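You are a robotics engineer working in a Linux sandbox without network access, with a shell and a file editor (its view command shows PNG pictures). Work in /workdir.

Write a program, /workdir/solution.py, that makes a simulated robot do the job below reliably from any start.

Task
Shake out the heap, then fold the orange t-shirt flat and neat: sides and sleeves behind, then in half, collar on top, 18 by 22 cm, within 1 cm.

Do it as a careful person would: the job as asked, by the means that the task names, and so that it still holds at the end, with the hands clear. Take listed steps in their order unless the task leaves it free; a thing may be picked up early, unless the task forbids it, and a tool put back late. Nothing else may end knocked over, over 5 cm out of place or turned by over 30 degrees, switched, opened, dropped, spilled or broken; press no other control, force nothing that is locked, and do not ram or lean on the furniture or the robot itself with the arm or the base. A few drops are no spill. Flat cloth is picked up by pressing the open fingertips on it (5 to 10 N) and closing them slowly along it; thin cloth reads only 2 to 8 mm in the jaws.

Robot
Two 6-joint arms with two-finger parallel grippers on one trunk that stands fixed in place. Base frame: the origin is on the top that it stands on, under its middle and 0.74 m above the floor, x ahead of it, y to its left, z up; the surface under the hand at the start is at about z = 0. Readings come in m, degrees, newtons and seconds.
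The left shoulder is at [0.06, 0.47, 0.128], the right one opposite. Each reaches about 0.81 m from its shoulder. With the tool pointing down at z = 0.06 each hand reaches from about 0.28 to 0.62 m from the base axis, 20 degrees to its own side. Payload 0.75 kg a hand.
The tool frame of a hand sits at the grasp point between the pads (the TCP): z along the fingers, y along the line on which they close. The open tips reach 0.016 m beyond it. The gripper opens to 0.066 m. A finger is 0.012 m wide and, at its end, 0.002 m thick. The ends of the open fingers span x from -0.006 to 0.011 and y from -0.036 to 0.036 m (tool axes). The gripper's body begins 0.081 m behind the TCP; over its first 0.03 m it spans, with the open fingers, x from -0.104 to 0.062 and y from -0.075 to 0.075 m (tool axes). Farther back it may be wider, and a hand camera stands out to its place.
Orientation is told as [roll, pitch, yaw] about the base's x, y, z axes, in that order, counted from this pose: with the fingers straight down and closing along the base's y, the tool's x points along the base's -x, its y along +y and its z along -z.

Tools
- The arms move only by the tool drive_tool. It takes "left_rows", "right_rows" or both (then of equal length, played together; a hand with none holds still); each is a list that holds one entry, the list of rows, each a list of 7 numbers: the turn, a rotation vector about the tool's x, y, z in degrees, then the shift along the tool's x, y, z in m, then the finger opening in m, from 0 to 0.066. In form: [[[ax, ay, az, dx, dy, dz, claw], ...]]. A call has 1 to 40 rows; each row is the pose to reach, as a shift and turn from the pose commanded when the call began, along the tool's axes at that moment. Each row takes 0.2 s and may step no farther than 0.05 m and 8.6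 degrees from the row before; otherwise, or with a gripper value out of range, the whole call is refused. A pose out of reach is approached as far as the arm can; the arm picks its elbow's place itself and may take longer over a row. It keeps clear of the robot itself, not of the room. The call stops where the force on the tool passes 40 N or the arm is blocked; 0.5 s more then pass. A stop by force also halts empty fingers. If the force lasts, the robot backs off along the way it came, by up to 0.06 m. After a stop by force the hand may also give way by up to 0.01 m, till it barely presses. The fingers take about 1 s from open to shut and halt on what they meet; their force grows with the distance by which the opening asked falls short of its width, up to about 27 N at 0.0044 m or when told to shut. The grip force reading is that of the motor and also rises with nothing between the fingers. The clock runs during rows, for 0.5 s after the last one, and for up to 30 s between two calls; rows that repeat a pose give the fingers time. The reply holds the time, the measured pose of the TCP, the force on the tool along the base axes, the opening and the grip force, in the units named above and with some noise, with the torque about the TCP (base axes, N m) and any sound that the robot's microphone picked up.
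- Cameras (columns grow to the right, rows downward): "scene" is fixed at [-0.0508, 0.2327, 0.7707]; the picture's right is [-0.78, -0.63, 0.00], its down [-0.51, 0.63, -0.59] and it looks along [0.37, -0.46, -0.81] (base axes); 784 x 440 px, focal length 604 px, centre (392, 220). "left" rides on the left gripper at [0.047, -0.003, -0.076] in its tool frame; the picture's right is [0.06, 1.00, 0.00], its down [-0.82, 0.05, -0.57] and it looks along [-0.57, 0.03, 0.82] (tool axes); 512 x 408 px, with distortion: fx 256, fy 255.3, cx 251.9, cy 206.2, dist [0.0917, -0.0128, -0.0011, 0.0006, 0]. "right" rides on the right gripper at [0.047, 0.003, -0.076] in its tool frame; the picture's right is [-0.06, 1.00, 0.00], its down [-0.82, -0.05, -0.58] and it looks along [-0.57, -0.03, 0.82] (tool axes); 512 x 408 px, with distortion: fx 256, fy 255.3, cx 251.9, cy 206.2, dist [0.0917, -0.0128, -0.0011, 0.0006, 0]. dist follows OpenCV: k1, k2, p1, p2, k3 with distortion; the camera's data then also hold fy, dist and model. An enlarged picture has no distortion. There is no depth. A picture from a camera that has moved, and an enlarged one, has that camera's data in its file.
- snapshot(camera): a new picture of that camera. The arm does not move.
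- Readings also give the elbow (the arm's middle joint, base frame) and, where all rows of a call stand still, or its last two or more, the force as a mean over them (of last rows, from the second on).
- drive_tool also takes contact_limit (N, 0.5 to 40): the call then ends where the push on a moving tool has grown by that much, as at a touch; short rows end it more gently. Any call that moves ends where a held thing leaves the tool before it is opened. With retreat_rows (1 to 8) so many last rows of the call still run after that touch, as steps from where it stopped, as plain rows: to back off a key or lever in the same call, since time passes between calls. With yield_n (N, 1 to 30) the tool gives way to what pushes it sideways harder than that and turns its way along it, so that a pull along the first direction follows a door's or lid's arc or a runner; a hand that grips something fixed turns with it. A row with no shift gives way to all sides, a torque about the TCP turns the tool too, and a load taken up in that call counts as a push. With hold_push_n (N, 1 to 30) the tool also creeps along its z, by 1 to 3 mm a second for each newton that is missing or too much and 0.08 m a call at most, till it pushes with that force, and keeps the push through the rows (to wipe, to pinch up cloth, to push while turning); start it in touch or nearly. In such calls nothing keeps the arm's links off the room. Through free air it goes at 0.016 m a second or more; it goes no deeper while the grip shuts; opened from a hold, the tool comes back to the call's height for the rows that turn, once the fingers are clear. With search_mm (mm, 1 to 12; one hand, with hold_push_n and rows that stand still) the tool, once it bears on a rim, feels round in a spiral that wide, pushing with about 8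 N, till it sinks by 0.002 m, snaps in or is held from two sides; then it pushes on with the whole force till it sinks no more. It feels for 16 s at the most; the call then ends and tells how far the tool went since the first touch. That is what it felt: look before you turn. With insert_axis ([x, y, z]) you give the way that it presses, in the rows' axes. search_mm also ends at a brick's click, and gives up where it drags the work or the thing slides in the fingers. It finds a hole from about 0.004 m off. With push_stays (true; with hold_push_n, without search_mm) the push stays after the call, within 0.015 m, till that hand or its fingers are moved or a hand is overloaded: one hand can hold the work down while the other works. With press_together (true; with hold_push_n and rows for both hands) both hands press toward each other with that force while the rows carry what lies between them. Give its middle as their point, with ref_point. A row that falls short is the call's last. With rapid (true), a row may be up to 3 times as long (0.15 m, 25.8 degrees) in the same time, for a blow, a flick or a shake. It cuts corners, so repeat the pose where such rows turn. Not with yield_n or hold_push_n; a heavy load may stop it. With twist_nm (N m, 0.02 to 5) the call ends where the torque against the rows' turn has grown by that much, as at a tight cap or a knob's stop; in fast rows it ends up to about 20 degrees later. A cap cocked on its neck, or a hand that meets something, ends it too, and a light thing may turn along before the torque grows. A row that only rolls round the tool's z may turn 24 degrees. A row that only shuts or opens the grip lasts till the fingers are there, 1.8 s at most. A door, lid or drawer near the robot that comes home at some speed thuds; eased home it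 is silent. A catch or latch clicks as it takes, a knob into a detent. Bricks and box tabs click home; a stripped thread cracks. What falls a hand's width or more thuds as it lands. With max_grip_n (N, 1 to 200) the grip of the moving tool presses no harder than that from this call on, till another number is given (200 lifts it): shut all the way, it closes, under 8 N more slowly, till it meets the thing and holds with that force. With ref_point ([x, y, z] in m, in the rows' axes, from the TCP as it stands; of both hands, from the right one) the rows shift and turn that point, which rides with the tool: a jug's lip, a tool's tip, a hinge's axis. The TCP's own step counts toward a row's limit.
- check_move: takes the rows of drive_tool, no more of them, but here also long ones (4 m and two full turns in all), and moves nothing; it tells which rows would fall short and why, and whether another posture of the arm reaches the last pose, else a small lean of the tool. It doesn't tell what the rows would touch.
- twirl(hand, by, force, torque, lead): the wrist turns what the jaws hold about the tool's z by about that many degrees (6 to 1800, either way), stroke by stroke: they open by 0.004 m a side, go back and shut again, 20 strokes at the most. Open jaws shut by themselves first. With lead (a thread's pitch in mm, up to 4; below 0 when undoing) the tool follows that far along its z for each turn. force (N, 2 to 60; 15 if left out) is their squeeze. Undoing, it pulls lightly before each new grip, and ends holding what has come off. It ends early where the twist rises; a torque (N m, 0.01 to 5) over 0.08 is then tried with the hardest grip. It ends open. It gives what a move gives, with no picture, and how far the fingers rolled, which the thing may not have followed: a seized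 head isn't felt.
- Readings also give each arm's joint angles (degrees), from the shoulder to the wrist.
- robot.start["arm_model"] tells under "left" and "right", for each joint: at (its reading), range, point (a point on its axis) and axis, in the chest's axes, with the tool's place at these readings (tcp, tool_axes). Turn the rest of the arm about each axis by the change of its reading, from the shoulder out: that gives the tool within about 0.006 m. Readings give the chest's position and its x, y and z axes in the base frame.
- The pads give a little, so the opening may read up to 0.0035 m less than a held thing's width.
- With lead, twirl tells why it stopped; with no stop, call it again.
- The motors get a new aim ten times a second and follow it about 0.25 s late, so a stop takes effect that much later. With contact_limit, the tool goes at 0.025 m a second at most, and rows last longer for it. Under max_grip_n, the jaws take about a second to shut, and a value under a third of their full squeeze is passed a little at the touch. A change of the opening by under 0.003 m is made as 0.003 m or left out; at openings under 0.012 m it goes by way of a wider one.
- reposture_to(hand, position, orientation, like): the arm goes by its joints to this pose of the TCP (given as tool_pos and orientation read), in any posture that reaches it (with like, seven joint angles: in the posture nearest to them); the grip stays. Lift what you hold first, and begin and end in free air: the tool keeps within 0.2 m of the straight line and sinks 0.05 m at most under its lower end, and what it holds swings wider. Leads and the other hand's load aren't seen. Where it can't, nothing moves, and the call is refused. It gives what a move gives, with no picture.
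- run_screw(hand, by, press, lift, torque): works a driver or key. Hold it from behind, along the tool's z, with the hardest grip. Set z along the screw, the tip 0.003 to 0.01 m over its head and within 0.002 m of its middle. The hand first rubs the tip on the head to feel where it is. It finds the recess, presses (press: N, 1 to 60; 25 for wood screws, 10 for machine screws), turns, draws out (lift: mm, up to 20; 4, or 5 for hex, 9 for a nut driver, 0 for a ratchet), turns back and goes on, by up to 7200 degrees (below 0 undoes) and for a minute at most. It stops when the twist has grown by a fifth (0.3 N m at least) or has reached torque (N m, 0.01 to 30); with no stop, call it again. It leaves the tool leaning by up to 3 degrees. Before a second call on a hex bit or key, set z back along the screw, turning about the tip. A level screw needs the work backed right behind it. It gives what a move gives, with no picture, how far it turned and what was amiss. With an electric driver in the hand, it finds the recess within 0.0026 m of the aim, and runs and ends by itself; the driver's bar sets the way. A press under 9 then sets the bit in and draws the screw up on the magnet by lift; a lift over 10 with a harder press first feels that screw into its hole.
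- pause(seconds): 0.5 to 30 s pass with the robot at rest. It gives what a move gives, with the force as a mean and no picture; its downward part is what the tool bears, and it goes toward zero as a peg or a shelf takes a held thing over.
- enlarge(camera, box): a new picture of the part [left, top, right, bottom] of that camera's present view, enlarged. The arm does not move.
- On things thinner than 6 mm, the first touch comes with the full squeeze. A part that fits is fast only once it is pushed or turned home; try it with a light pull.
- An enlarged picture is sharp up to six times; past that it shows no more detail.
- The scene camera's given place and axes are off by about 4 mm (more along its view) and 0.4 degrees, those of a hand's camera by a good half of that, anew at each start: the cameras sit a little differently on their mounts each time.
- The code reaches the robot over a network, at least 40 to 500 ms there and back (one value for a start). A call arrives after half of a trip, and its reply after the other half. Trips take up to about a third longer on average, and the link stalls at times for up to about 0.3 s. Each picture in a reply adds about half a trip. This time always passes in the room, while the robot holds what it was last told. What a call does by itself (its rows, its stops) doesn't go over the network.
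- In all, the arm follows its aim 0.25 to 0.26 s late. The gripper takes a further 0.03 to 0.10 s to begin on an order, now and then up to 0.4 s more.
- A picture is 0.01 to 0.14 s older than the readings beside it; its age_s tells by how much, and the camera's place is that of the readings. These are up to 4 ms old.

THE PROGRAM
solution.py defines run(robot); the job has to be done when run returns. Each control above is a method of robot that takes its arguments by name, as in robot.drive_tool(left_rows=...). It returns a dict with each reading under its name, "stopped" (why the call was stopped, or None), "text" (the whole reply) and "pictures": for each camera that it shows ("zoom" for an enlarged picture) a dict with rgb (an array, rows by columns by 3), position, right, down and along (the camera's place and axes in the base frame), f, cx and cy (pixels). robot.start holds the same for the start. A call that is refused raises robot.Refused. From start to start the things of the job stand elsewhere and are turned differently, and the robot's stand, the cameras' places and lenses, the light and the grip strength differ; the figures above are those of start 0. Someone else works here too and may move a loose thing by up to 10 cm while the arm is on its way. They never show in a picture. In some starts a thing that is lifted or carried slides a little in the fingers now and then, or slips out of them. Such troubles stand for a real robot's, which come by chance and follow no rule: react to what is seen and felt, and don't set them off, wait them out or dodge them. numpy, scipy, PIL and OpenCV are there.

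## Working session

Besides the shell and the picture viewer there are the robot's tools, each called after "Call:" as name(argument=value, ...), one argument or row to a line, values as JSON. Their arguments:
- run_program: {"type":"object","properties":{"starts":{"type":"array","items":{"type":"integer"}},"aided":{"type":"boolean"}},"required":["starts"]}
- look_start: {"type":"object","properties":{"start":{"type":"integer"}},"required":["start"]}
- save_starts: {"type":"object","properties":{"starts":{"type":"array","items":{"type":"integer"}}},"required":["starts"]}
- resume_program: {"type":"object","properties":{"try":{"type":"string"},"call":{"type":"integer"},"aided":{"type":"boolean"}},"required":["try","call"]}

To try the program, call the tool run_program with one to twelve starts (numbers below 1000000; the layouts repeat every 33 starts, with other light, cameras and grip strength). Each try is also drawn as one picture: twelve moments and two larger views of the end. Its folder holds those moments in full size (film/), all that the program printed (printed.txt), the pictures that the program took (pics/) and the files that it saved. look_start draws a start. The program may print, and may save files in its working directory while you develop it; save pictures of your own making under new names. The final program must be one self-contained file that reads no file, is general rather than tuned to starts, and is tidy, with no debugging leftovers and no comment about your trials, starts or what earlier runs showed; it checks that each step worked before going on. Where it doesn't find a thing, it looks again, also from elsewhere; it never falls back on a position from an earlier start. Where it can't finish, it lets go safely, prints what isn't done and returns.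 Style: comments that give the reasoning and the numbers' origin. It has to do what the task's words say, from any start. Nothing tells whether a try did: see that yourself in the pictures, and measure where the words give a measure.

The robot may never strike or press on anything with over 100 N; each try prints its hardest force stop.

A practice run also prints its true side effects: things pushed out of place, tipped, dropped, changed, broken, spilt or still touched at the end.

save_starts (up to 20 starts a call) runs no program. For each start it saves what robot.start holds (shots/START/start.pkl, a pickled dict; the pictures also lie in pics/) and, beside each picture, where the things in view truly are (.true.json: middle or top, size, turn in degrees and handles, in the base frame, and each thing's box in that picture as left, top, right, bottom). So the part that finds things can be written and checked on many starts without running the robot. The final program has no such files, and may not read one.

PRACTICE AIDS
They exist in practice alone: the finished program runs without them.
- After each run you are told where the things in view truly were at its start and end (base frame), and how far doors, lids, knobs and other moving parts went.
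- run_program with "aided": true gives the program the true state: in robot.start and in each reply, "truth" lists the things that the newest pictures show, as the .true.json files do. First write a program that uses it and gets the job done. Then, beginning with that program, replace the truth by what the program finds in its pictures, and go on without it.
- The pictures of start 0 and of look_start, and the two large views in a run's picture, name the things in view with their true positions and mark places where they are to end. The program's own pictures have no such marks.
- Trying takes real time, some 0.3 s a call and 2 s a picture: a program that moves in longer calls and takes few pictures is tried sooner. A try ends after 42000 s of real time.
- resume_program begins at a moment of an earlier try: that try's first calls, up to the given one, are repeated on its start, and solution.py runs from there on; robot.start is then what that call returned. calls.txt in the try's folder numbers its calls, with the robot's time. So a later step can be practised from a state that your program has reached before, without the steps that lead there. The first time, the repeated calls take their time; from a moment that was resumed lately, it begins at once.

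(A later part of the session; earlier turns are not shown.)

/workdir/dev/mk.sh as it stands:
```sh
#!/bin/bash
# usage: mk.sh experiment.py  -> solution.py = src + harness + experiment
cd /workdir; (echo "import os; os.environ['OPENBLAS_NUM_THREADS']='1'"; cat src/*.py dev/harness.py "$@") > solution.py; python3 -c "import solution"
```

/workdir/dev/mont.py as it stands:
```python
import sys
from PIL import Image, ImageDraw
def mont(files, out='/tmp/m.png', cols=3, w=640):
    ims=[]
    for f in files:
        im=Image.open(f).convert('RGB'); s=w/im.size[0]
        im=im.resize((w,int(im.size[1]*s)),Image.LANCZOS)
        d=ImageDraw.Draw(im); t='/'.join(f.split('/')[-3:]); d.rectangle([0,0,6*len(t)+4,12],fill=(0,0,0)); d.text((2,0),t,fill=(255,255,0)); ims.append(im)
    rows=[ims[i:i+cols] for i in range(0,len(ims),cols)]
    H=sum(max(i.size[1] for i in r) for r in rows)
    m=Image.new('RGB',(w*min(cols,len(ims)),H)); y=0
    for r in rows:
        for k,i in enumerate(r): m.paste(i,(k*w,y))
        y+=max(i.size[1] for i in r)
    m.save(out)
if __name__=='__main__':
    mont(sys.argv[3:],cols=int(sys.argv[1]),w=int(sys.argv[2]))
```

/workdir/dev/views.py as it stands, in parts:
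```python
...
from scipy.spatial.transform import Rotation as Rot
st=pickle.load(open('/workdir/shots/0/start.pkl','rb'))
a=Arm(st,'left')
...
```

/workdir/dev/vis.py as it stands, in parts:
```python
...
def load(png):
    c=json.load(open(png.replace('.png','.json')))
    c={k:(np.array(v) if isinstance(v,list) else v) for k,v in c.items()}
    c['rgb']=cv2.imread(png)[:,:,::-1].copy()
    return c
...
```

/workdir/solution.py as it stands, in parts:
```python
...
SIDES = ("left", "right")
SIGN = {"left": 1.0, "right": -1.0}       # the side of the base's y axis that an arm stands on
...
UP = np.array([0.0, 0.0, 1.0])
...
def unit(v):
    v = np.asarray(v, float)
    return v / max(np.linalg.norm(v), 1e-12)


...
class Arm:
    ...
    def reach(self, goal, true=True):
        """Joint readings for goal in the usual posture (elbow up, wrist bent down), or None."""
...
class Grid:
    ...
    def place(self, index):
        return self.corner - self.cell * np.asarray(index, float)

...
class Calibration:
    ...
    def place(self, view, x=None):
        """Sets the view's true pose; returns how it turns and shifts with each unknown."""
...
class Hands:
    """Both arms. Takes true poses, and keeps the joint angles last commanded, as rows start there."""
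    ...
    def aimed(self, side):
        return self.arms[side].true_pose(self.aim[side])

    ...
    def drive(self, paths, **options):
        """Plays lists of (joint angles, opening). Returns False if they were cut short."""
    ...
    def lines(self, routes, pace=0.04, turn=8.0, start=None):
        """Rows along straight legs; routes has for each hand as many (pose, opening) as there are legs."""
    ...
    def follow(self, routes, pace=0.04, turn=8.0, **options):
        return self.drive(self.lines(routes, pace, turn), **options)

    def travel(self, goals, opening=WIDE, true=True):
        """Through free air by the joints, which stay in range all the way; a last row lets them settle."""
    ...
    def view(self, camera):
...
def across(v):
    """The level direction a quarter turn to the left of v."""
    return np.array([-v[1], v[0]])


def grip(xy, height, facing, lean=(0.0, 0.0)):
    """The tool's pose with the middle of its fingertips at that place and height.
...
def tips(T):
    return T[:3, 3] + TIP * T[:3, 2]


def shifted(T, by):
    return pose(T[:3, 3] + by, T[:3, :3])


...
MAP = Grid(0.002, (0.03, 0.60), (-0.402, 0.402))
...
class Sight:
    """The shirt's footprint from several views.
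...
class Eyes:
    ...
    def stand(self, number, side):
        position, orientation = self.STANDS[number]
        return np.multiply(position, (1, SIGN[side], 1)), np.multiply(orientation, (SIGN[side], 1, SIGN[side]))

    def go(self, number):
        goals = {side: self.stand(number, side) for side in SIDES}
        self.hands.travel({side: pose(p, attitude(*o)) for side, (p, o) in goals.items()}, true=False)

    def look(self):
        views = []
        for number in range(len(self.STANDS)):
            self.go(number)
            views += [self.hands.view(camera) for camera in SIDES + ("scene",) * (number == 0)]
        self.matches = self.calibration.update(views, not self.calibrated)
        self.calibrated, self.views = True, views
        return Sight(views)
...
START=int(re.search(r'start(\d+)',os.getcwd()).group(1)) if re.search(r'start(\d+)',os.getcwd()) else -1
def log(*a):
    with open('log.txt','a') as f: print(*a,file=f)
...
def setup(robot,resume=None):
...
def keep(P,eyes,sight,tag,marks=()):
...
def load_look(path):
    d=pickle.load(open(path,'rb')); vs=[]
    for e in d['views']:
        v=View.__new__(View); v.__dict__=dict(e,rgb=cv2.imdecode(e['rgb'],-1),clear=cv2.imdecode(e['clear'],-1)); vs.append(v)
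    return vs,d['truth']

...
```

View /tmp/m.png

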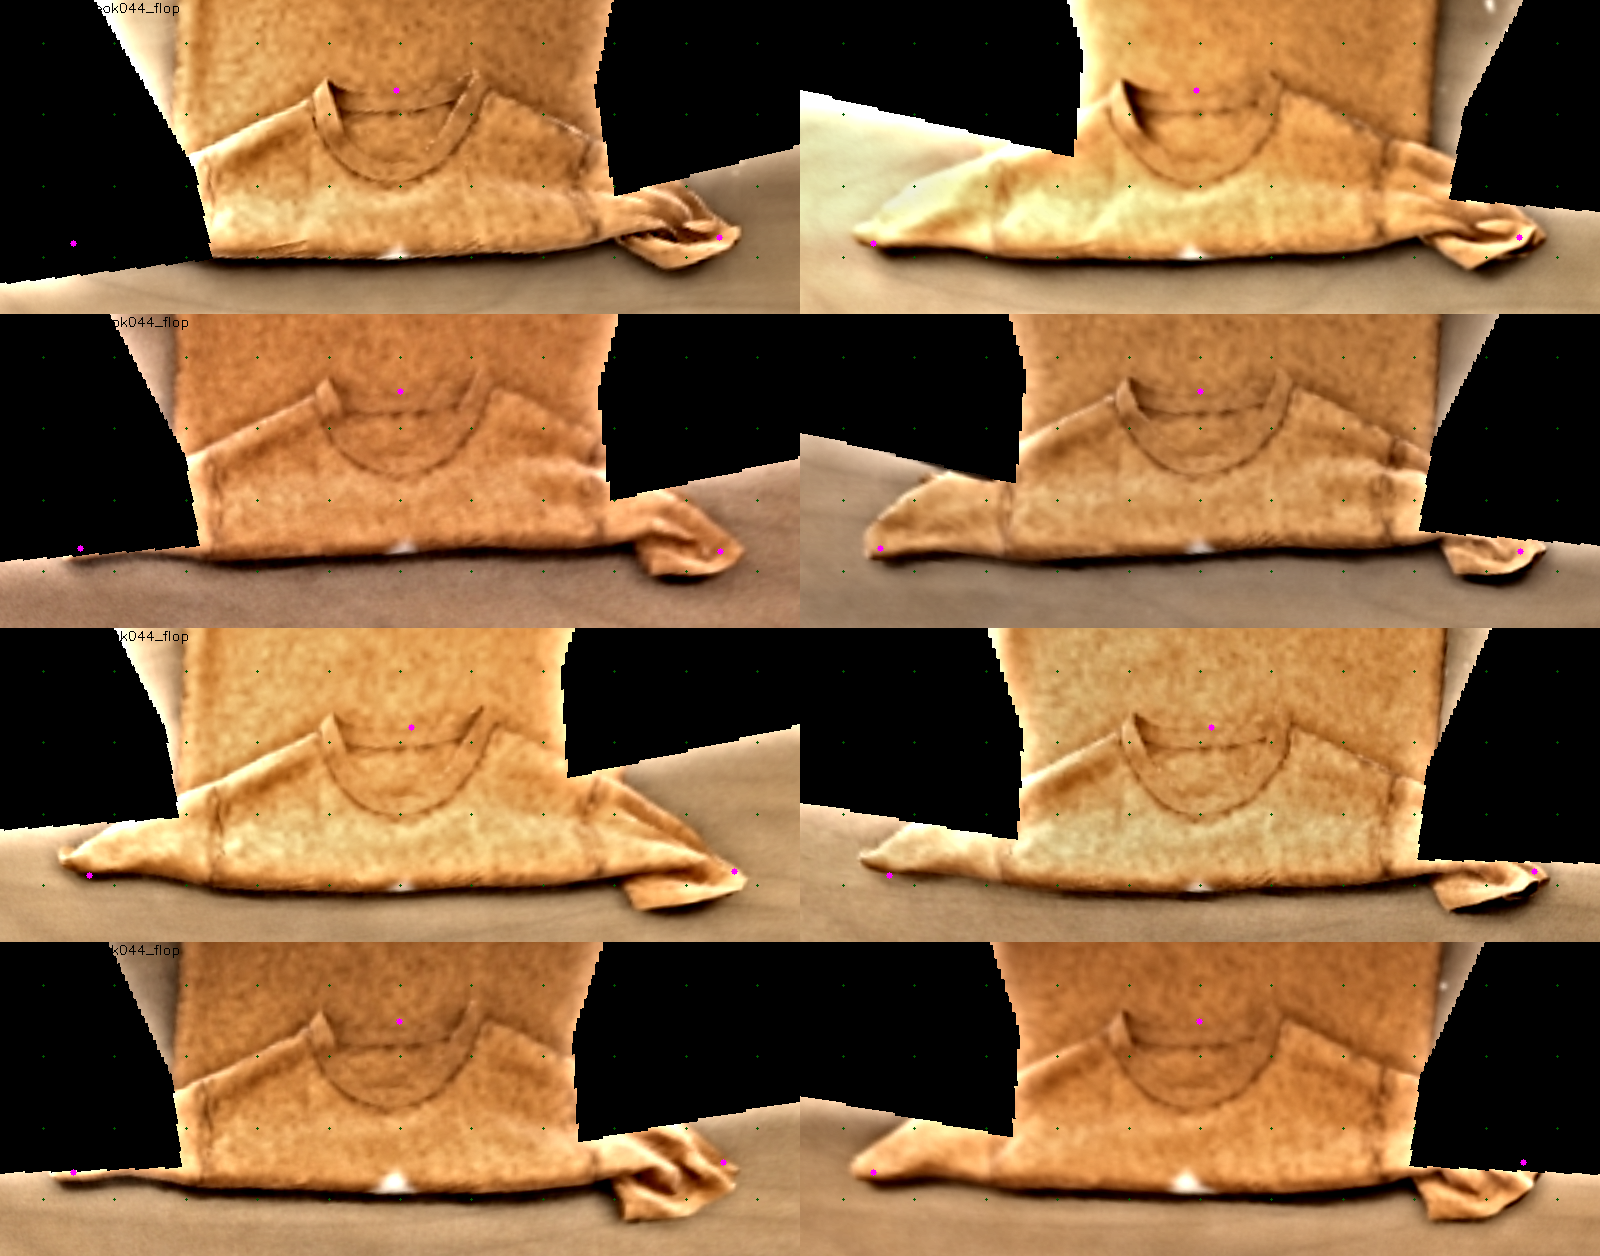

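```bash
cd /workdir; cat > dev/x2.py <<'E'

def outline(mask):
    c=max(cv2.findContours(mask.astype(np.uint8),cv2.RETR_EXTERNAL,cv2.CHAIN_APPROX_NONE)[0],key=len)
    return MAP.place(c[:,0,::-1])
def heap_ends(sight):
    o=outline(sight.mask); d=np.linalg.norm(o[:,None]-o[None],axis=2); i,j=np.unravel_index(d.argmax(),d.shape)
    if o[i,1]<o[j,1]: i,j=j,i
    axis=unit(o[i]-o[j]); cells=MAP.xy[sight.mask]; out={}
    for side,k,s in(('left',i,1),('right',j,-1)):
        part=cells[((o[k]-cells)@axis*s<0.03)&(np.linalg.norm(cells-o[k],axis=1)<0.05)]
        out[side]=(part.mean(0),-s*axis)
    return out
class Frame:
    # u from the hem toward the collar, v to the robot's left
    def __init__(s,sight,reach=0.17):
        o=outline(sight.mask); c={k:o[np.argmax(o@[1,SIGN[k]*0.5])] for k in SIDES}
        s.v=unit(c['left']-c['right']); s.u=across(s.v); s.o=(c['left']+c['right'])/2
        for _ in range(3):
            u,v=s.uv(o).T; sl=[];ic=[]
            for k in(1,-1):
                m=(u>0.035)&(u<reach)&(v*k>0); a,b=np.polyfit(u[m],v[m],1); sl.append(a); ic.append(b)
            s.half=(ic[0]-ic[1]+(sl[0]-sl[1])*0.1)/2
            hem=np.median(u[(u<0.04)&(abs(v)<s.half-0.03)])
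            s.o=s.xy(hem,np.mean(ic)); s.u=unit(s.u+np.mean(sl)*s.v); s.v=-across(s.u)
        s.out=s.uv(o); s.length=s.out[:,0].max(); s.cells=s.uv(MAP.xy[sight.mask])
    def uv(s,p): return np.stack([(p-s.o)@s.u,(p-s.o)@s.v],-1)
    def xy(s,u,v): return s.o+u*s.u+v*s.v
    def edge(s,u,k):
        m=abs(s.out[:,0]-u)<0.003
        return (s.out[m,1]*k).max() if m.any() else np.nan
    def top(s,v): return s.out[abs(s.out[:,1]-v)<0.004,0].max()
OPT={}
def pinch(hands,goals,opening,z,above=0.10):
    low={s:shifted(T,UP*(z+0.008*abs(T[2,0]))) for s,T in goals.items()}
    hands.travel({s:shifted(T,UP*above) for s,T in goals.items()},opening)
    hands.follow({s:[(shifted(T,UP*0.02),opening),(T,opening)] for s,T in low.items()},0.025)
    hands.follow({s:[(T,0.0)] for s,T in low.items()},**OPT)
def both(x,half,z,lean,fwd=0,w=0.0,y=0.0):
    return {s:(grip((x,y+SIGN[s]*half),z,(0,-SIGN[s]),(fwd,-SIGN[s]*lean)),w) for s in SIDES}
def route(*pts): return {s:[p[s] for p in pts] for s in pts[0]}
def here(hands,by=(0,0,0),w=None,sides=SIDES): return {s:(shifted(hands.aimed(s),by),hands.opening[s] if w is None else w) for s in sides}
def arc(a,b,height,z0,z1,n=6):
    t=np.linspace(0,np.pi,n+1)[1:]
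    return [(a+(b-a)*(1-np.cos(k))/2,z0+(z1-z0)*k/np.pi+height*np.sin(k),k/np.pi) for k in t]
def release(hands,sides,w=0.03):
    hands.follow(route(here(hands,w=w,sides=sides),here(hands,(0,0,0.09),w,sides)),0.03)
def stage1(P,hands,eyes):
    for s in SIDES: hands.place(s,*eyes.stand(0,s))
    sight=eyes.look(); ends=heap_ends(sight); keep(P,eyes,sight,'heap',[e[0] for e in ends.values()])
    pinch(hands,{s:grip(p,0,f,15*f) for s,(p,f) in ends.items()},0.045,-0.001,0.13)
    hands.follow(route(here(hands,(0,0,0.10)),both(0.30,0.17,0.30,30),both(0.32,0.23,0.45,50)),0.045)
    hands.follow(route(*[both(x,0.23,z,50) for x,z in [(0.38,0.41),(0.28,0.46)]*2+[(0.34,0.44)]]),0.15,25,rapid=True)
    hands.follow(route(both(0.52,0.235,0.31,30,10),both(0.44,0.235,0.19,20),both(0.24,0.235,0.025,15)),0.035)
    release(hands,SIDES,0.045)
def unflop(P,hands,eyes,V):
    sight=eyes.look(); F=Frame(sight); fold=np.median([F.top(v) for v in np.linspace(-0.1,0.1,9)]); pts={}
    for s in SIDES:
        k=SIGN[s]; us=np.arange(0.14,fold,0.002); c=us[np.nanargmax([F.edge(u,k)>F.half+0.012 for u in us])]
        model=2*fold-0.41+0.47*(V['v']-0.06)
        log('corner',s,c,'fold',fold,'half',F.half,'edge by corner',c-0.47*(F.half+0.012-V['v']),'by model',model)
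        pts[s]=(model+V['in'],k*V['v'])
    keep(P,eyes,sight,'flop',[F.xy(*p) for p in pts.values()])
    f={s:-SIGN[s]*F.v for s in SIDES}
    pinch(hands,{s:grip(F.xy(*pts[s]),0,f[s],15*f[s]) for s in SIDES},V['open'],V['z'])
    if V['hang']:
        hands.follow(route(here(hands,(-0.02,0,0.06)),both(0.30,V['v'],0.25,30),both(0.40,V['v'],0.44,45,20)),0.045)
        hands.view('scene')
        hands.follow(route(both(0.51,V['v'],0.40,35,40),both(0.40,V['v'],0.27,25,10),both(0.13,V['v'],0.015,20,20)),0.035)
    else:
        hands.follow({s:[(grip(p,z,f[s],20*f[s]-25*t*F.u),0.0) for p,z,t in arc(F.xy(*pts[s]),F.xy(2*fold-pts[s][0]+0.02,pts[s][1]),0.075,0.01,0.015)] for s in SIDES},0.025)
    release(hands,SIDES)
def carry(hands,s,a,b,f,lean,roll,opening,z,height):
    pinch(hands,{s:grip(a,0,f,lean)},opening,z)
    for r in (roll,roll*0.6,roll*0.3,0):
        try: path=hands.lines({s:[(grip(p,h,f,lean+r*t*unit(a-b)),0.0) for p,h,t in arc(a,b,height,0.01,0.014)]},0.025)
        except OutOfReach: continue
        log('roll',r); hands.drive(path); break
    release(hands,(s,))
def sides(P,hands,eyes,V):
    sight=eyes.look(); F=Frame(sight); keep(P,eyes,sight,'flat'); log('flat half',F.half,'length',F.length)
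    if F.length<0.38: return None
    line=0.094
    for s in SIDES:
        k=SIGN[s]; other=SIDES[s=='left']; eyes.go(0)
        d=np.array([-0.3,k*0.95]); reach=F.cells@d; sl=F.cells[:,0]>0.2; tip=reach[sl].max(); part=F.cells[sl&(reach>tip-0.02)].mean(0)
        f=-F.u; log('sleeve',s,part)
        carry(hands,s,F.xy(*part),F.xy(part[0],2*k*line-part[1]),f,5*f,V['roll'],0.035,-0.001,0.7*(k*part[1]-line))
        if V['peek']: keep(P,eyes,eyes.look(),'sleeve')
        u=V['u']; v=F.half-0.008
        carry(hands,s,F.xy(u,k*v),F.xy(u,k*(2*line-v)),f,25*f,V['roll'],0.035,-0.001,0.8*(v-line))
        sight=eyes.look(); keep(P,eyes,sight,'side')
    return sight
def half(P,hands,eyes,sight):
    F=Frame(sight,0.33); log('strip half',F.half,'length',F.length)
    f={s:-SIGN[s]*F.v for s in SIDES}; v=F.half-0.02; pts={s:(F.top(SIGN[s]*v)-0.014,SIGN[s]*v) for s in SIDES}
    pinch(hands,{s:grip(F.xy(*pts[s]),0,f[s],35*f[s]) for s in SIDES},0.04,0.0)
    hands.follow({s:[(grip(p,z,f[s],35*f[s]),0.0) for p,z,t in arc(F.xy(*pts[s]),F.xy(F.length-pts[s][0]+0.01,pts[s][1]),0.13,0.012,0.025,8)] for s in SIDES},0.035)
    release(hands,SIDES)
    sight=eyes.look(); keep(P,eyes,sight,'end'); log('rect',np.array(cv2.minAreaRect(MAP.xy[sight.mask].astype(np.float32))[1]))
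def run(robot):
    P,hands,eyes=setup(robot); n=START%12
    V=dict(v=(0.125,0.11)[n%2],open=0.035,z=(0.002,0.005)[n//2%2],hang=n>=8,roll=(40,0)[n%3==2],u=(0.03,0.08)[n//2%2],peek=n%4==0); V['in']=(0.010,0.022,0.012)[n//4]
    if n%2: OPT['max_grip_n']=25
    log(V,OPT)
    stage1(P,hands,eyes); unflop(P,hands,eyes,V); sight=sides(P,hands,eyes,V)
    if sight: half(P,hands,eyes,sight)
E
dev/mk.sh dev/x2.py; cat > /tmp/t.py <<'E'
import sys,glob; sys.path.insert(0,'/workdir')
from solution import *
class R: start=pickle.load(open('shots/0/start.pkl','rb'))
h=Hands(R)
for f in sorted(glob.glob('runs/011*/look044*.pkl')):
    vs,t=load_look(f); F=Frame(Sight(vs)); fold=np.median([F.top(v) for v in np.linspace(-0.1,0.1,9)])
    us=np.arange(0.14,fold,0.002); c=[us[np.nanargmax([F.edge(u,k)>F.half+0.012 for u in us])] for k in(1,-1)]
    print(f,F.o,F.u,round(F.half,4),round(fold,4),np.array(c),'neck',F.uv(np.array(t[0]['neck'][:2])),'L',2*fold-F.uv(np.array(t[0]['neck'][:2]))[0], 'edge@.125 corner',np.array(c)-0.47*(F.half+0.012-0.125),'model',2*fold-0.41+0.47*0.065)
for p in [both(0.32,0.23,0.45,50),both(0.38,0.23,0.41,50),both(0.52,0.235,0.31,30,10),both(0.40,.11,0.44,45,20),both(0.51,.11,0.40,35,40),both(0.40,.11,0.27,25,10),both(0.13,.11,0.015,20,20),both(0.1,0.07,0,35),both(0.1,0.07,0.1,35),both(0.5,0.07,0.11,35)]+[{'left':(grip(*a),0)} for a in [((0.48,0.15),0.1,(1,0),(25,0)),((0.48,0.04),0.1,(1,0),(25,0)),((0.48,0.04),0.1,(1,0),(25,12)),((0.2,0.24),0.0,(1,0),(5,0)),((0.2,-0.05),0.1,(1,0),(5,12)),((0.2,-0.05),0.1,(1,0),(5,0))]]:
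    q=h.arms['left'].reach(p['left'][0]); print(tips(p['left'][0]),None if q is None else np.degrees(q).round())
E
python3 /tmp/t.py
```

```text
runs/011_start0/look044_flop.pkl [ 0.494 -0.016] [-0.996  0.091] 0.16 0.2934 [0.254 0.204] neck [0.178 0.003] L 0.40892574927739644 edge@.125 corner [0.232 0.182] model 0.20735407165451156
runs/011_start1/look044_flop.pkl [ 0.489 -0.015] [-0.996  0.086] 0.1606 0.2921 [0.246 0.202] neck [ 0.167 -0.003] L 0.41730072231555737 edge@.125 corner [0.224 0.18 ] model 0.20465960088514887
runs/011_start13/look044_flop.pkl [ 0.487 -0.017] [-0.998  0.066] 0.1584 0.2905 [0.24  0.212] neck [ 0.177 -0.003] L 0.4044529691047075 edge@.125 corner [0.219 0.191] model 0.20154451788991376
runs/011_start14/look044_flop.pkl [ 0.492 -0.02 ] [-0.995  0.097] 0.1597 0.2883 [0.25  0.206] neck [ 0.182 -0.001] L 0.39429575885852736 edge@.125 corner [0.228 0.184] model 0.19723854976426078
runs/011_start2/look044_flop.pkl [ 0.489 -0.016] [-0.997  0.079] 0.1598 0.2916 [0.14 0.22] neck [ 0.176 -0.014] L 0.4069135457624242 edge@.125 corner [0.118 0.198] model 0.20373329565550988
runs/011_start20/look044_flop.pkl [ 0.491 -0.021] [-0.996  0.088] 0.1593 0.2941 [0.25 0.21] neck [ 0.176 -0.   ] L 0.41255982283198767 edge@.125 corner [0.228 0.188] model 0.20882482273038858
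runs/011_start23/look044_flop.pkl [ 0.504 -0.012] [-0.998  0.058] 0.1606 0.2886 [0.244 0.216] neck [0.178 0.002] L 0.3993119377053329 edge@.125 corner [0.222 0.194] model 0.1978456217822799
runs/011_start3/look044_flop.pkl [ 0.495 -0.018] [-0.995  0.097] 0.1595 0.2898 [0.246 0.204] neck [0.171 0.003] L 0.4086383312416696 edge@.125 corner [0.224 0.182] model 0.20021018255395903
[0.32 0.23 0.45] [ 16.  -9.  68.  48.  99. -56.]
[0.38 0.23 0.41] [ 13.  -1.  68.  49.  96. -64.]
[0.52  0.235 0.31 ] [ 17.  21.  48.  25.  91. -68.]
[0.4  0.11 0.44] [ 38.   6.  51.  22.  78. -48.]
[0.51 0.11 0.4 ] [ 38.  14.  51.   3.  62. -53.]
[0.4  0.11 0.27] [ 42.  10.  71.  12.  75. -49.]
[0.13  0.11  0.015] [ 90.   4. 132. -43.  30.  36.]
[0.1  0.07 0.  ] [ 82.   8. 135.  66.   5. -72.]
[0.1  0.07 0.1 ] [ 82.  -7. 128.  11.  24. -17.]
[0.5  0.07 0.11] [ 32.  36.  64.  33.  64. -68.]
[0.48 0.15 0.1 ] [ 44.  23.  84. -21.  57.  53.]
[0.48 0.04 0.1 ] [ 53.  41.  53. -21.  72.  57.]
[0.48 0.04 0.1 ] [ 55.  55.  28. -27.  92.  53.]
[0.2  0.24 0.  ] [ 62.  -2. 137.  -7.  42.  67.]
[ 0.2  -0.05  0.1 ] None
[ 0.2  -0.05  0.1 ] [77. 39. 53. -5. 87. 77.]
```

```bash
cd /workdir; sed -i "s/model=2\*fold-0.41+0.47/model=2*F.top(k*V['v'])-0.41+0.47/; s/35\*f\[s\]/25*f[s]/g; s/v=F.half-0.02; pts/v=max(F.half-0.02,0.072); pts/; s/both(0.13,V\['v'\],0.015,20,20)/both(0.13,V['v'],0.015,15,10)/; s/20\*f\[s\]-25\*t\*F.u/15*f[s]-20*t*F.u/" dev/x2.py; dev/mk.sh dev/x2.py
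```

```text
(no output)
```

Call:
run_program(
  starts=[0,1,2,3,4,5,6,7,8,9,10,11],
  aided=true,
)

```text
start 0: the program ran to its end; ended at 79 s after 53 calls; force stops 0; side effects: none; picture: runs/012_start0/film.png
truly, at the start (base frame, m): orange t-shirt middle [0.208, -0.078, 0.032], its own corners (two of the hem, then the upper outer ends) [[0.128, -0.077, 0.001], [0.201, -0.074, 0.001], [0.249, -0.18, 0.001], [0.159, 0.003, 0.001]], the middle of its top edge [0.29, -0.107, 0.005], 21% lying open
truly, at the end (base frame, m): orange t-shirt middle [0.187, -0.029, 0.008], its own corners (two of the hem, then the upper outer ends) [[0.416, -0.031, 0.007], [0.206, -0.244, 0.002], [0.122, -0.204, 0.013], [0.21, 0.212, 0.011]], the middle of its top edge [0.154, -0.006, 0.008], 66% lying open

start 1: the program crashed; ended at 159 s after 82 calls; force stops 0; side effects: child tee is still touched; picture: runs/012_start1/film.png
truly, at the start (base frame, m): orange t-shirt middle [0.302, 0.021, 0.032], its own corners (two of the hem, then the upper outer ends) [[0.228, -0.007, 0.001], [0.295, 0.022, 0.001], [0.379, -0.059, 0.001], [0.227, 0.078, 0.001]], the middle of its top edge [0.389, 0.024, 0.005], 21% lying open
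truly, at the end (base frame, m): orange t-shirt middle [0.258, 0.009, 0.008], its own corners (two of the hem, then the upper outer ends) [[0.475, 0.018, 0.013], [0.42, -0.166, 0.023], [0.174, 0.062, 0.005], [0.183, 0.01, 0.014]], the middle of its top edge [0.07, 0.041, 0.002], 57% lying open
Traceback (most recent call last):
  File "solution.py", line 782, in run
    stage1(P,hands,eyes); unflop(P,hands,eyes,V); sight=sides(P,hands,eyes,V)
                                                        ~~~~~^^^^^^^^^^^^^^^^
  File "solution.py", line 764, in sides
    carry(hands,s,F.xy(*part),F.xy(part[0],2*k*line-part[1]),f,5*f,V['roll'],0.035,-0.001,0.7*(k*part[1]-line))
    ~~~~~^^^^^^^^^^^^^^^^^^^^^^^^^^^^^^^^^^^^^^^^^^^^^^^^^^^^^^^^^^^^^^^^^^^^^^^^^^^^^^^^^^^^^^^^^^^^^^^^^^^^^^
  File "solution.py", line 755, in carry
    release(hands,(s,))
    ~~~~~~~^^^^^^^^^^^^
  File "solution.py", line 723, in release
    hands.follow(route(here(hands,w=w,sides=sides),here(hands,(0,0,0.09),w,sides)),0.03)
    ~~~~~~~~~~~~^^^^^^^^^^^^^^^^^^^^^^^^^^^^^^^^^^^^^^^^^^^^^^^^^^^^^^^^^^^^^^^^^^^^^^^^
  File "solution.py", line 448, in follow
    return self.drive(self.lines(routes, pace, turn), **options)
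                      ~~~~~~~~~~^^^^^^^^^^^^^^^^^^^^
  File "solution.py", line 443, in lines
    raise OutOfReach(side)
<run_path>.OutOfReach: right

start 2: the program ran to its end; ended at 99 s after 53 calls; force stops 0; side effects: none; picture: runs/012_start2/film.png
truly, at the start (base frame, m): orange t-shirt middle [0.203, 0.095, 0.032], its own corners (two of the hem, then the upper outer ends) [[0.125, 0.08, 0.001], [0.196, 0.097, 0.001], [0.265, 0.003, 0.001], [0.138, 0.164, 0.001]], the middle of its top edge [0.289, 0.083, 0.005], 20% lying open
truly, at the end (base frame, m): orange t-shirt middle [0.162, -0.016, 0.01], its own corners (two of the hem, then the upper outer ends) [[0.338, -0.052, 0.002], [0.126, -0.219, 0.001], [0.078, -0.195, 0.008], [0.208, 0.228, 0.008]], the middle of its top edge [0.134, 0.025, 0.041], 57% lying open

start 3: the program crashed; ended at 101 s after 58 calls; force stops 0; side effects: child tee is still touched; picture: runs/012_start3/film.png
truly, at the start (base frame, m): orange t-shirt middle [0.303, 0.026, 0.032], its own corners (two of the hem, then the upper outer ends) [[0.227, 0.002, 0.001], [0.295, 0.027, 0.001], [0.375, -0.058, 0.001], [0.23, 0.087, 0.001]], the middle of its top edge [0.389, 0.024, 0.005], 21% lying open
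truly, at the end (base frame, m): orange t-shirt middle [0.249, -0.039, 0.006], its own corners (two of the hem, then the upper outer ends) [[0.48, 0.056, 0.013], [0.46, -0.192, 0.006], [0.14, -0.235, 0.013], [0.167, -0.021, 0.025]], the middle of its top edge [0.066, 0.0, 0.002], 76% lying open
Traceback (most recent call last):
  File "solution.py", line 782, in run
    stage1(P,hands,eyes); unflop(P,hands,eyes,V); sight=sides(P,hands,eyes,V)
                                                        ~~~~~^^^^^^^^^^^^^^^^
  File "solution.py", line 764, in sides
    carry(hands,s,F.xy(*part),F.xy(part[0],2*k*line-part[1]),f,5*f,V['roll'],0.035,-0.001,0.7*(k*part[1]-line))
    ~~~~~^^^^^^^^^^^^^^^^^^^^^^^^^^^^^^^^^^^^^^^^^^^^^^^^^^^^^^^^^^^^^^^^^^^^^^^^^^^^^^^^^^^^^^^^^^^^^^^^^^^^^^
  File "solution.py", line 755, in carry
    release(hands,(s,))
    ~~~~~~~^^^^^^^^^^^^
  File "solution.py", line 723, in release
    hands.follow(route(here(hands,w=w,sides=sides),here(hands,(0,0,0.09),w,sides)),0.03)
    ~~~~~~~~~~~~^^^^^^^^^^^^^^^^^^^^^^^^^^^^^^^^^^^^^^^^^^^^^^^^^^^^^^^^^^^^^^^^^^^^^^^^
  File "solution.py", line 448, in follow
    return self.drive(self.lines(routes, pace, turn), **options)
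                      ~~~~~~~~~~^^^^^^^^^^^^^^^^^^^^
  File "solution.py", line 443, in lines
    raise OutOfReach(side)
<run_path>.OutOfReach: left

start 4: the program crashed; ended at 123 s after 58 calls; force stops 0; side effects: child tee is still touched; picture: runs/012_start4/film.png
truly, at the start (base frame, m): orange t-shirt middle [0.304, -0.003, 0.032], its own corners (two of the hem, then the upper outer ends) [[0.225, -0.01, 0.001], [0.297, 0.001, 0.001], [0.356, -0.1, 0.001], [0.247, 0.073, 0.001]], the middle of its top edge [0.388, -0.023, 0.005], 21% lying open
truly, at the end (base frame, m): orange t-shirt middle [0.255, -0.005, 0.007], its own corners (two of the hem, then the upper outer ends) [[0.452, 0.129, 0.008], [0.452, -0.175, 0.005], [0.141, -0.183, 0.01], [0.163, 0.024, 0.009]], the middle of its top edge [0.122, 0.024, 0.033], 73% lying open
Traceback (most recent call last):
  File "solution.py", line 782, in run
    stage1(P,hands,eyes); unflop(P,hands,eyes,V); sight=sides(P,hands,eyes,V)
                                                        ~~~~~^^^^^^^^^^^^^^^^
  File "solution.py", line 764, in sides
    carry(hands,s,F.xy(*part),F.xy(part[0],2*k*line-part[1]),f,5*f,V['roll'],0.035,-0.001,0.7*(k*part[1]-line))
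    ~~~~~^^^^^^^^^^^^^^^^^^^^^^^^^^^^^^^^^^^^^^^^^^^^^^^^^^^^^^^^^^^^^^^^^^^^^^^^^^^^^^^^^^^^^^^^^^^^^^^^^^^^^^
  File "solution.py", line 755, in carry
    release(hands,(s,))
    ~~~~~~~^^^^^^^^^^^^
  File "solution.py", line 723, in release
    hands.follow(route(here(hands,w=w,sides=sides),here(hands,(0,0,0.09),w,sides)),0.03)
    ~~~~~~~~~~~~^^^^^^^^^^^^^^^^^^^^^^^^^^^^^^^^^^^^^^^^^^^^^^^^^^^^^^^^^^^^^^^^^^^^^^^^
  File "solution.py", line 448, in follow
    return self.drive(self.lines(routes, pace, turn), **options)
                      ~~~~~~~~~~^^^^^^^^^^^^^^^^^^^^
  File "solution.py", line 443, in lines
    raise OutOfReach(side)
<run_path>.OutOfReach: left

start 5: the program ran to its end; ended at 207 s after 119 calls; force stops 0; side effects: none; picture: runs/012_start5/film.png
truly, at the start (base frame, m): orange t-shirt middle [0.22, 0.104, 0.032], its own corners (two of the hem, then the upper outer ends) [[0.144, 0.127, 0.001], [0.215, 0.109, 0.001], [0.232, -0.006, 0.001], [0.195, 0.195, 0.001]], the middle of its top edge [0.291, 0.054, 0.005], 20% lying open
truly, at the end (base frame, m): orange t-shirt middle [0.356, 0.019, 0.018], its own corners (two of the hem, then the upper outer ends) [[0.465, 0.142, 0.003], [0.47, -0.102, 0.019], [0.374, 0.024, 0.007], [0.364, -0.001, 0.018]], the middle of its top edge [0.354, 0.081, 0.049], 32% lying open

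start 6: the program crashed; ended at 152 s after 82 calls; force stops 0; side effects: child tee is still touched; picture: runs/012_start6/film.png
truly, at the start (base frame, m): orange t-shirt middle [0.315, -0.018, 0.032], its own corners (two of the hem, then the upper outer ends) [[0.236, -0.023, 0.001], [0.308, -0.014, 0.001], [0.365, -0.116, 0.001], [0.259, 0.059, 0.001]], the middle of its top edge [0.399, -0.04, 0.005], 20% lying open
truly, at the end (base frame, m): orange t-shirt middle [0.254, 0.004, 0.009], its own corners (two of the hem, then the upper outer ends) [[0.468, 0.049, 0.023], [0.455, -0.116, 0.017], [0.175, 0.059, 0.014], [0.157, -0.004, 0.011]], the middle of its top edge [0.107, 0.014, 0.024], 51% lying open
Traceback (most recent call last):
  File "solution.py", line 782, in run
    stage1(P,hands,eyes); unflop(P,hands,eyes,V); sight=sides(P,hands,eyes,V)
                                                        ~~~~~^^^^^^^^^^^^^^^^
  File "solution.py", line 764, in sides
    carry(hands,s,F.xy(*part),F.xy(part[0],2*k*line-part[1]),f,5*f,V['roll'],0.035,-0.001,0.7*(k*part[1]-line))
    ~~~~~^^^^^^^^^^^^^^^^^^^^^^^^^^^^^^^^^^^^^^^^^^^^^^^^^^^^^^^^^^^^^^^^^^^^^^^^^^^^^^^^^^^^^^^^^^^^^^^^^^^^^^
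  File "solution.py", line 755, in carry
    release(hands,(s,))
    ~~~~~~~^^^^^^^^^^^^
  File "solution.py", line 723, in release
    hands.follow(route(here(hands,w=w,sides=sides),here(hands,(0,0,0.09),w,sides)),0.03)
    ~~~~~~~~~~~~^^^^^^^^^^^^^^^^^^^^^^^^^^^^^^^^^^^^^^^^^^^^^^^^^^^^^^^^^^^^^^^^^^^^^^^^
  File "solution.py", line 448, in follow
    return self.drive(self.lines(routes, pace, turn), **options)
                      ~~~~~~~~~~^^^^^^^^^^^^^^^^^^^^
  File "solution.py", line 443, in lines
    raise OutOfReach(side)
<run_path>.OutOfReach: right

start 7: the program ran to its end; ended at 73 s after 53 calls; force stops 0; side effects: none; picture: runs/012_start7/film.png
truly, at the start (base frame, m): orange t-shirt middle [0.313, 0.021, 0.032], its own corners (two of the hem, then the upper outer ends) [[0.236, 0.004, 0.001], [0.306, 0.023, 0.001], [0.378, -0.069, 0.001], [0.247, 0.088, 0.001]], the middle of its top edge [0.4, 0.011, 0.005], 20% lying open
truly, at the end (base frame, m): orange t-shirt middle [0.181, -0.033, 0.009], its own corners (two of the hem, then the upper outer ends) [[0.386, -0.008, 0.013], [0.214, -0.218, 0.002], [0.124, -0.237, 0.006], [0.223, 0.163, 0.021]], the middle of its top edge [0.109, -0.018, 0.029], 60% lying open

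start 8: the program ran to its end; ended at 102 s after 55 calls; force stops 0; side effects: none; picture: runs/012_start8/film.png
truly, at the start (base frame, m): orange t-shirt middle [0.336, 0.028, 0.032], its own corners (two of the hem, then the upper outer ends) [[0.257, 0.04, 0.001], [0.33, 0.033, 0.001], [0.365, -0.078, 0.001], [0.297, 0.115, 0.001]], the middle of its top edge [0.413, -0.01, 0.005], 21% lying open
truly, at the end (base frame, m): orange t-shirt middle [0.216, -0.035, 0.009], its own corners (two of the hem, then the upper outer ends) [[0.433, -0.033, 0.004], [0.286, -0.163, 0.012], [0.197, -0.216, 0.016], [0.184, 0.124, 0.011]], the middle of its top edge [0.081, -0.012, 0.002], 65% lying open

start 9: the program crashed; ended at 116 s after 60 calls; force stops 0; side effects: child tee is still touched; picture: runs/012_start9/film.png
truly, at the start (base frame, m): orange t-shirt middle [0.279, 0.018, 0.032], its own corners (two of the hem, then the upper outer ends) [[0.2, 0.021, 0.001], [0.273, 0.022, 0.001], [0.318, -0.085, 0.001], [0.232, 0.1, 0.001]], the middle of its top edge [0.36, -0.013, 0.005], 21% lying open
truly, at the end (base frame, m): orange t-shirt middle [0.277, -0.035, 0.007], its own corners (two of the hem, then the upper outer ends) [[0.457, 0.114, 0.008], [0.492, -0.173, 0.002], [0.191, -0.139, 0.015], [0.204, 0.018, 0.029]], the middle of its top edge [0.09, -0.008, 0.002], 70% lying open
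Traceback (most recent call last):
  File "solution.py", line 782, in run
    stage1(P,hands,eyes); unflop(P,hands,eyes,V); sight=sides(P,hands,eyes,V)
                                                        ~~~~~^^^^^^^^^^^^^^^^
  File "solution.py", line 764, in sides
    carry(hands,s,F.xy(*part),F.xy(part[0],2*k*line-part[1]),f,5*f,V['roll'],0.035,-0.001,0.7*(k*part[1]-line))
    ~~~~~^^^^^^^^^^^^^^^^^^^^^^^^^^^^^^^^^^^^^^^^^^^^^^^^^^^^^^^^^^^^^^^^^^^^^^^^^^^^^^^^^^^^^^^^^^^^^^^^^^^^^^
  File "solution.py", line 755, in carry
    release(hands,(s,))
    ~~~~~~~^^^^^^^^^^^^
  File "solution.py", line 723, in release
    hands.follow(route(here(hands,w=w,sides=sides),here(hands,(0,0,0.09),w,sides)),0.03)
    ~~~~~~~~~~~~^^^^^^^^^^^^^^^^^^^^^^^^^^^^^^^^^^^^^^^^^^^^^^^^^^^^^^^^^^^^^^^^^^^^^^^^
  File "solution.py", line 448, in follow
    return self.drive(self.lines(routes, pace, turn), **options)
                      ~~~~~~~~~~^^^^^^^^^^^^^^^^^^^^
  File "solution.py", line 443, in lines
    raise OutOfReach(side)
<run_path>.OutOfReach: left

start 10: the program crashed; ended at 16 s after 15 calls; force stops 0; side effects: none; picture: runs/012_start10/film.png
truly, at the start (base frame, m): orange t-shirt middle [0.337, 0.076, 0.032], its own corners (two of the hem, then the upper outer ends) [[0.263, 0.046, 0.001], [0.329, 0.077, 0.001], [0.415, -0.002, 0.001], [0.26, 0.131, 0.001]], the middle of its top edge [0.424, 0.081, 0.005], 21% lying open
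truly, at the end (base frame, m): orange t-shirt middle [0.337, 0.076, 0.032], its own corners (two of the hem, then the upper outer ends) [[0.263, 0.046, 0.001], [0.329, 0.077, 0.001], [0.415, -0.002, 0.001], [0.26, 0.131, 0.001]], the middle of its top edge [0.424, 0.081, 0.005], 21% lying open
Traceback (most recent call last):
  File "solution.py", line 782, in run
    stage1(P,hands,eyes); unflop(P,hands,eyes,V); sight=sides(P,hands,eyes,V)
    ~~~~~~^^^^^^^^^^^^^^
  File "solution.py", line 727, in stage1
    pinch(hands,{s:grip(p,0,f,15*f) for s,(p,f) in ends.items()},0.045,-0.001,0.13)
    ~~~~~^^^^^^^^^^^^^^^^^^^^^^^^^^^^^^^^^^^^^^^^^^^^^^^^^^^^^^^^^^^^^^^^^^^^^^^^^^
  File "solution.py", line 712, in pinch
    hands.travel({s:shifted(T,UP*above) for s,T in goals.items()},opening)
    ~~~~~~~~~~~~^^^^^^^^^^^^^^^^^^^^^^^^^^^^^^^^^^^^^^^^^^^^^^^^^^^^^^^^^^
  File "solution.py", line 454, in travel
    raise OutOfReach()
<run_path>.OutOfReach

start 11: the program crashed; ended at 50 s after 35 calls; force stops 0; side effects: none; picture: runs/012_start11/film.png
truly, at the start (base frame, m): orange t-shirt middle [0.293, -0.008, 0.032], its own corners (two of the hem, then the upper outer ends) [[0.215, -0.023, 0.001], [0.286, -0.006, 0.001], [0.354, -0.101, 0.001], [0.229, 0.061, 0.001]], the middle of its top edge [0.379, -0.021, 0.005], 21% lying open
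truly, at the end (base frame, m): orange t-shirt middle [0.323, 0.006, 0.007], its own corners (two of the hem, then the upper outer ends) [[0.487, 0.113, 0.002], [0.495, -0.171, 0.007], [0.235, -0.214, 0.004], [0.261, 0.239, 0.003]], the middle of its top edge [0.34, 0.007, 0.006], 67% lying open
Traceback (most recent call last):
  File "solution.py", line 782, in run
    stage1(P,hands,eyes); unflop(P,hands,eyes,V); sight=sides(P,hands,eyes,V)
                          ~~~~~~^^^^^^^^^^^^^^^^
  File "solution.py", line 733, in unflop
    sight=eyes.look(); F=Frame(sight); fold=np.median([F.top(v) for v in np.linspace(-0.1,0.1,9)]); pts={}
                                                       ~~~~~^^^
  File "solution.py", line 708, in top
    def top(s,v): return s.out[abs(s.out[:,1]-v)<0.004,0].max()
                         ~~~~~~~~~~~~~~~~~~~~~~~~~~~~~~~~~~~~^^
ValueError: zero-size array to reduction operation maximum which has no identity
```

```bash
cd /workdir; for s in 0 1 2 3 4 5 6 7 8 9 10 11; do d=runs/012_start$s; head -1 $d/log.txt; stat -c %y $d/log.txt| cut -c12-19; done; python3 dev/mont.py 4 402 $(for s in 0 1 2 3 4 5 6 7 8 9; do ls runs/012_start$s/look*flop.png runs/012_start$s/look*flat.png | sort; done)
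```

```text
{'v': 0.125, 'open': 0.035, 'z': 0.002, 'hang': False, 'roll': 40, 'u': 0.03, 'peek': True, 'in': 0.01} {}
12:53:22
{'v': 0.11, 'open': 0.035, 'z': 0.002, 'hang': False, 'roll': 40, 'u': 0.03, 'peek': False, 'in': 0.01} {'max_grip_n': 25}
13:08:31
{'v': 0.125, 'open': 0.035, 'z': 0.005, 'hang': False, 'roll': 0, 'u': 0.08, 'peek': False, 'in': 0.01} {}
12:55:23
{'v': 0.11, 'open': 0.035, 'z': 0.005, 'hang': False, 'roll': 40, 'u': 0.08, 'peek': False, 'in': 0.01} {'max_grip_n': 25}
12:53:53
{'v': 0.125, 'open': 0.035, 'z': 0.002, 'hang': False, 'roll': 40, 'u': 0.03, 'peek': True, 'in': 0.022} {}
12:57:56
{'v': 0.11, 'open': 0.035, 'z': 0.002, 'hang': False, 'roll': 0, 'u': 0.03, 'peek': False, 'in': 0.022} {'max_grip_n': 25}
13:06:11
{'v': 0.125, 'open': 0.035, 'z': 0.005, 'hang': False, 'roll': 40, 'u': 0.08, 'peek': False, 'in': 0.022} {}
12:59:59
{'v': 0.11, 'open': 0.035, 'z': 0.005, 'hang': False, 'roll': 40, 'u': 0.08, 'peek': False, 'in': 0.022} {'max_grip_n': 25}
12:51:21
{'v': 0.125, 'open': 0.035, 'z': 0.002, 'hang': True, 'roll': 0, 'u': 0.03, 'peek': True, 'in': 0.012} {}
12:55:49
{'v': 0.11, 'open': 0.035, 'z': 0.002, 'hang': True, 'roll': 40, 'u': 0.03, 'peek': False, 'in': 0.012} {'max_grip_n': 25}
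12:55:56
{'v': 0.125, 'open': 0.035, 'z': 0.005, 'hang': True, 'roll': 40, 'u': 0.08, 'peek': False, 'in': 0.012} {}
12:40:29
{'v': 0.11, 'open': 0.035, 'z': 0.005, 'hang': True, 'roll': 0, 'u': 0.08, 'peek': False, 'in': 0.012} {'max_grip_n': 25}
12:47:38
```

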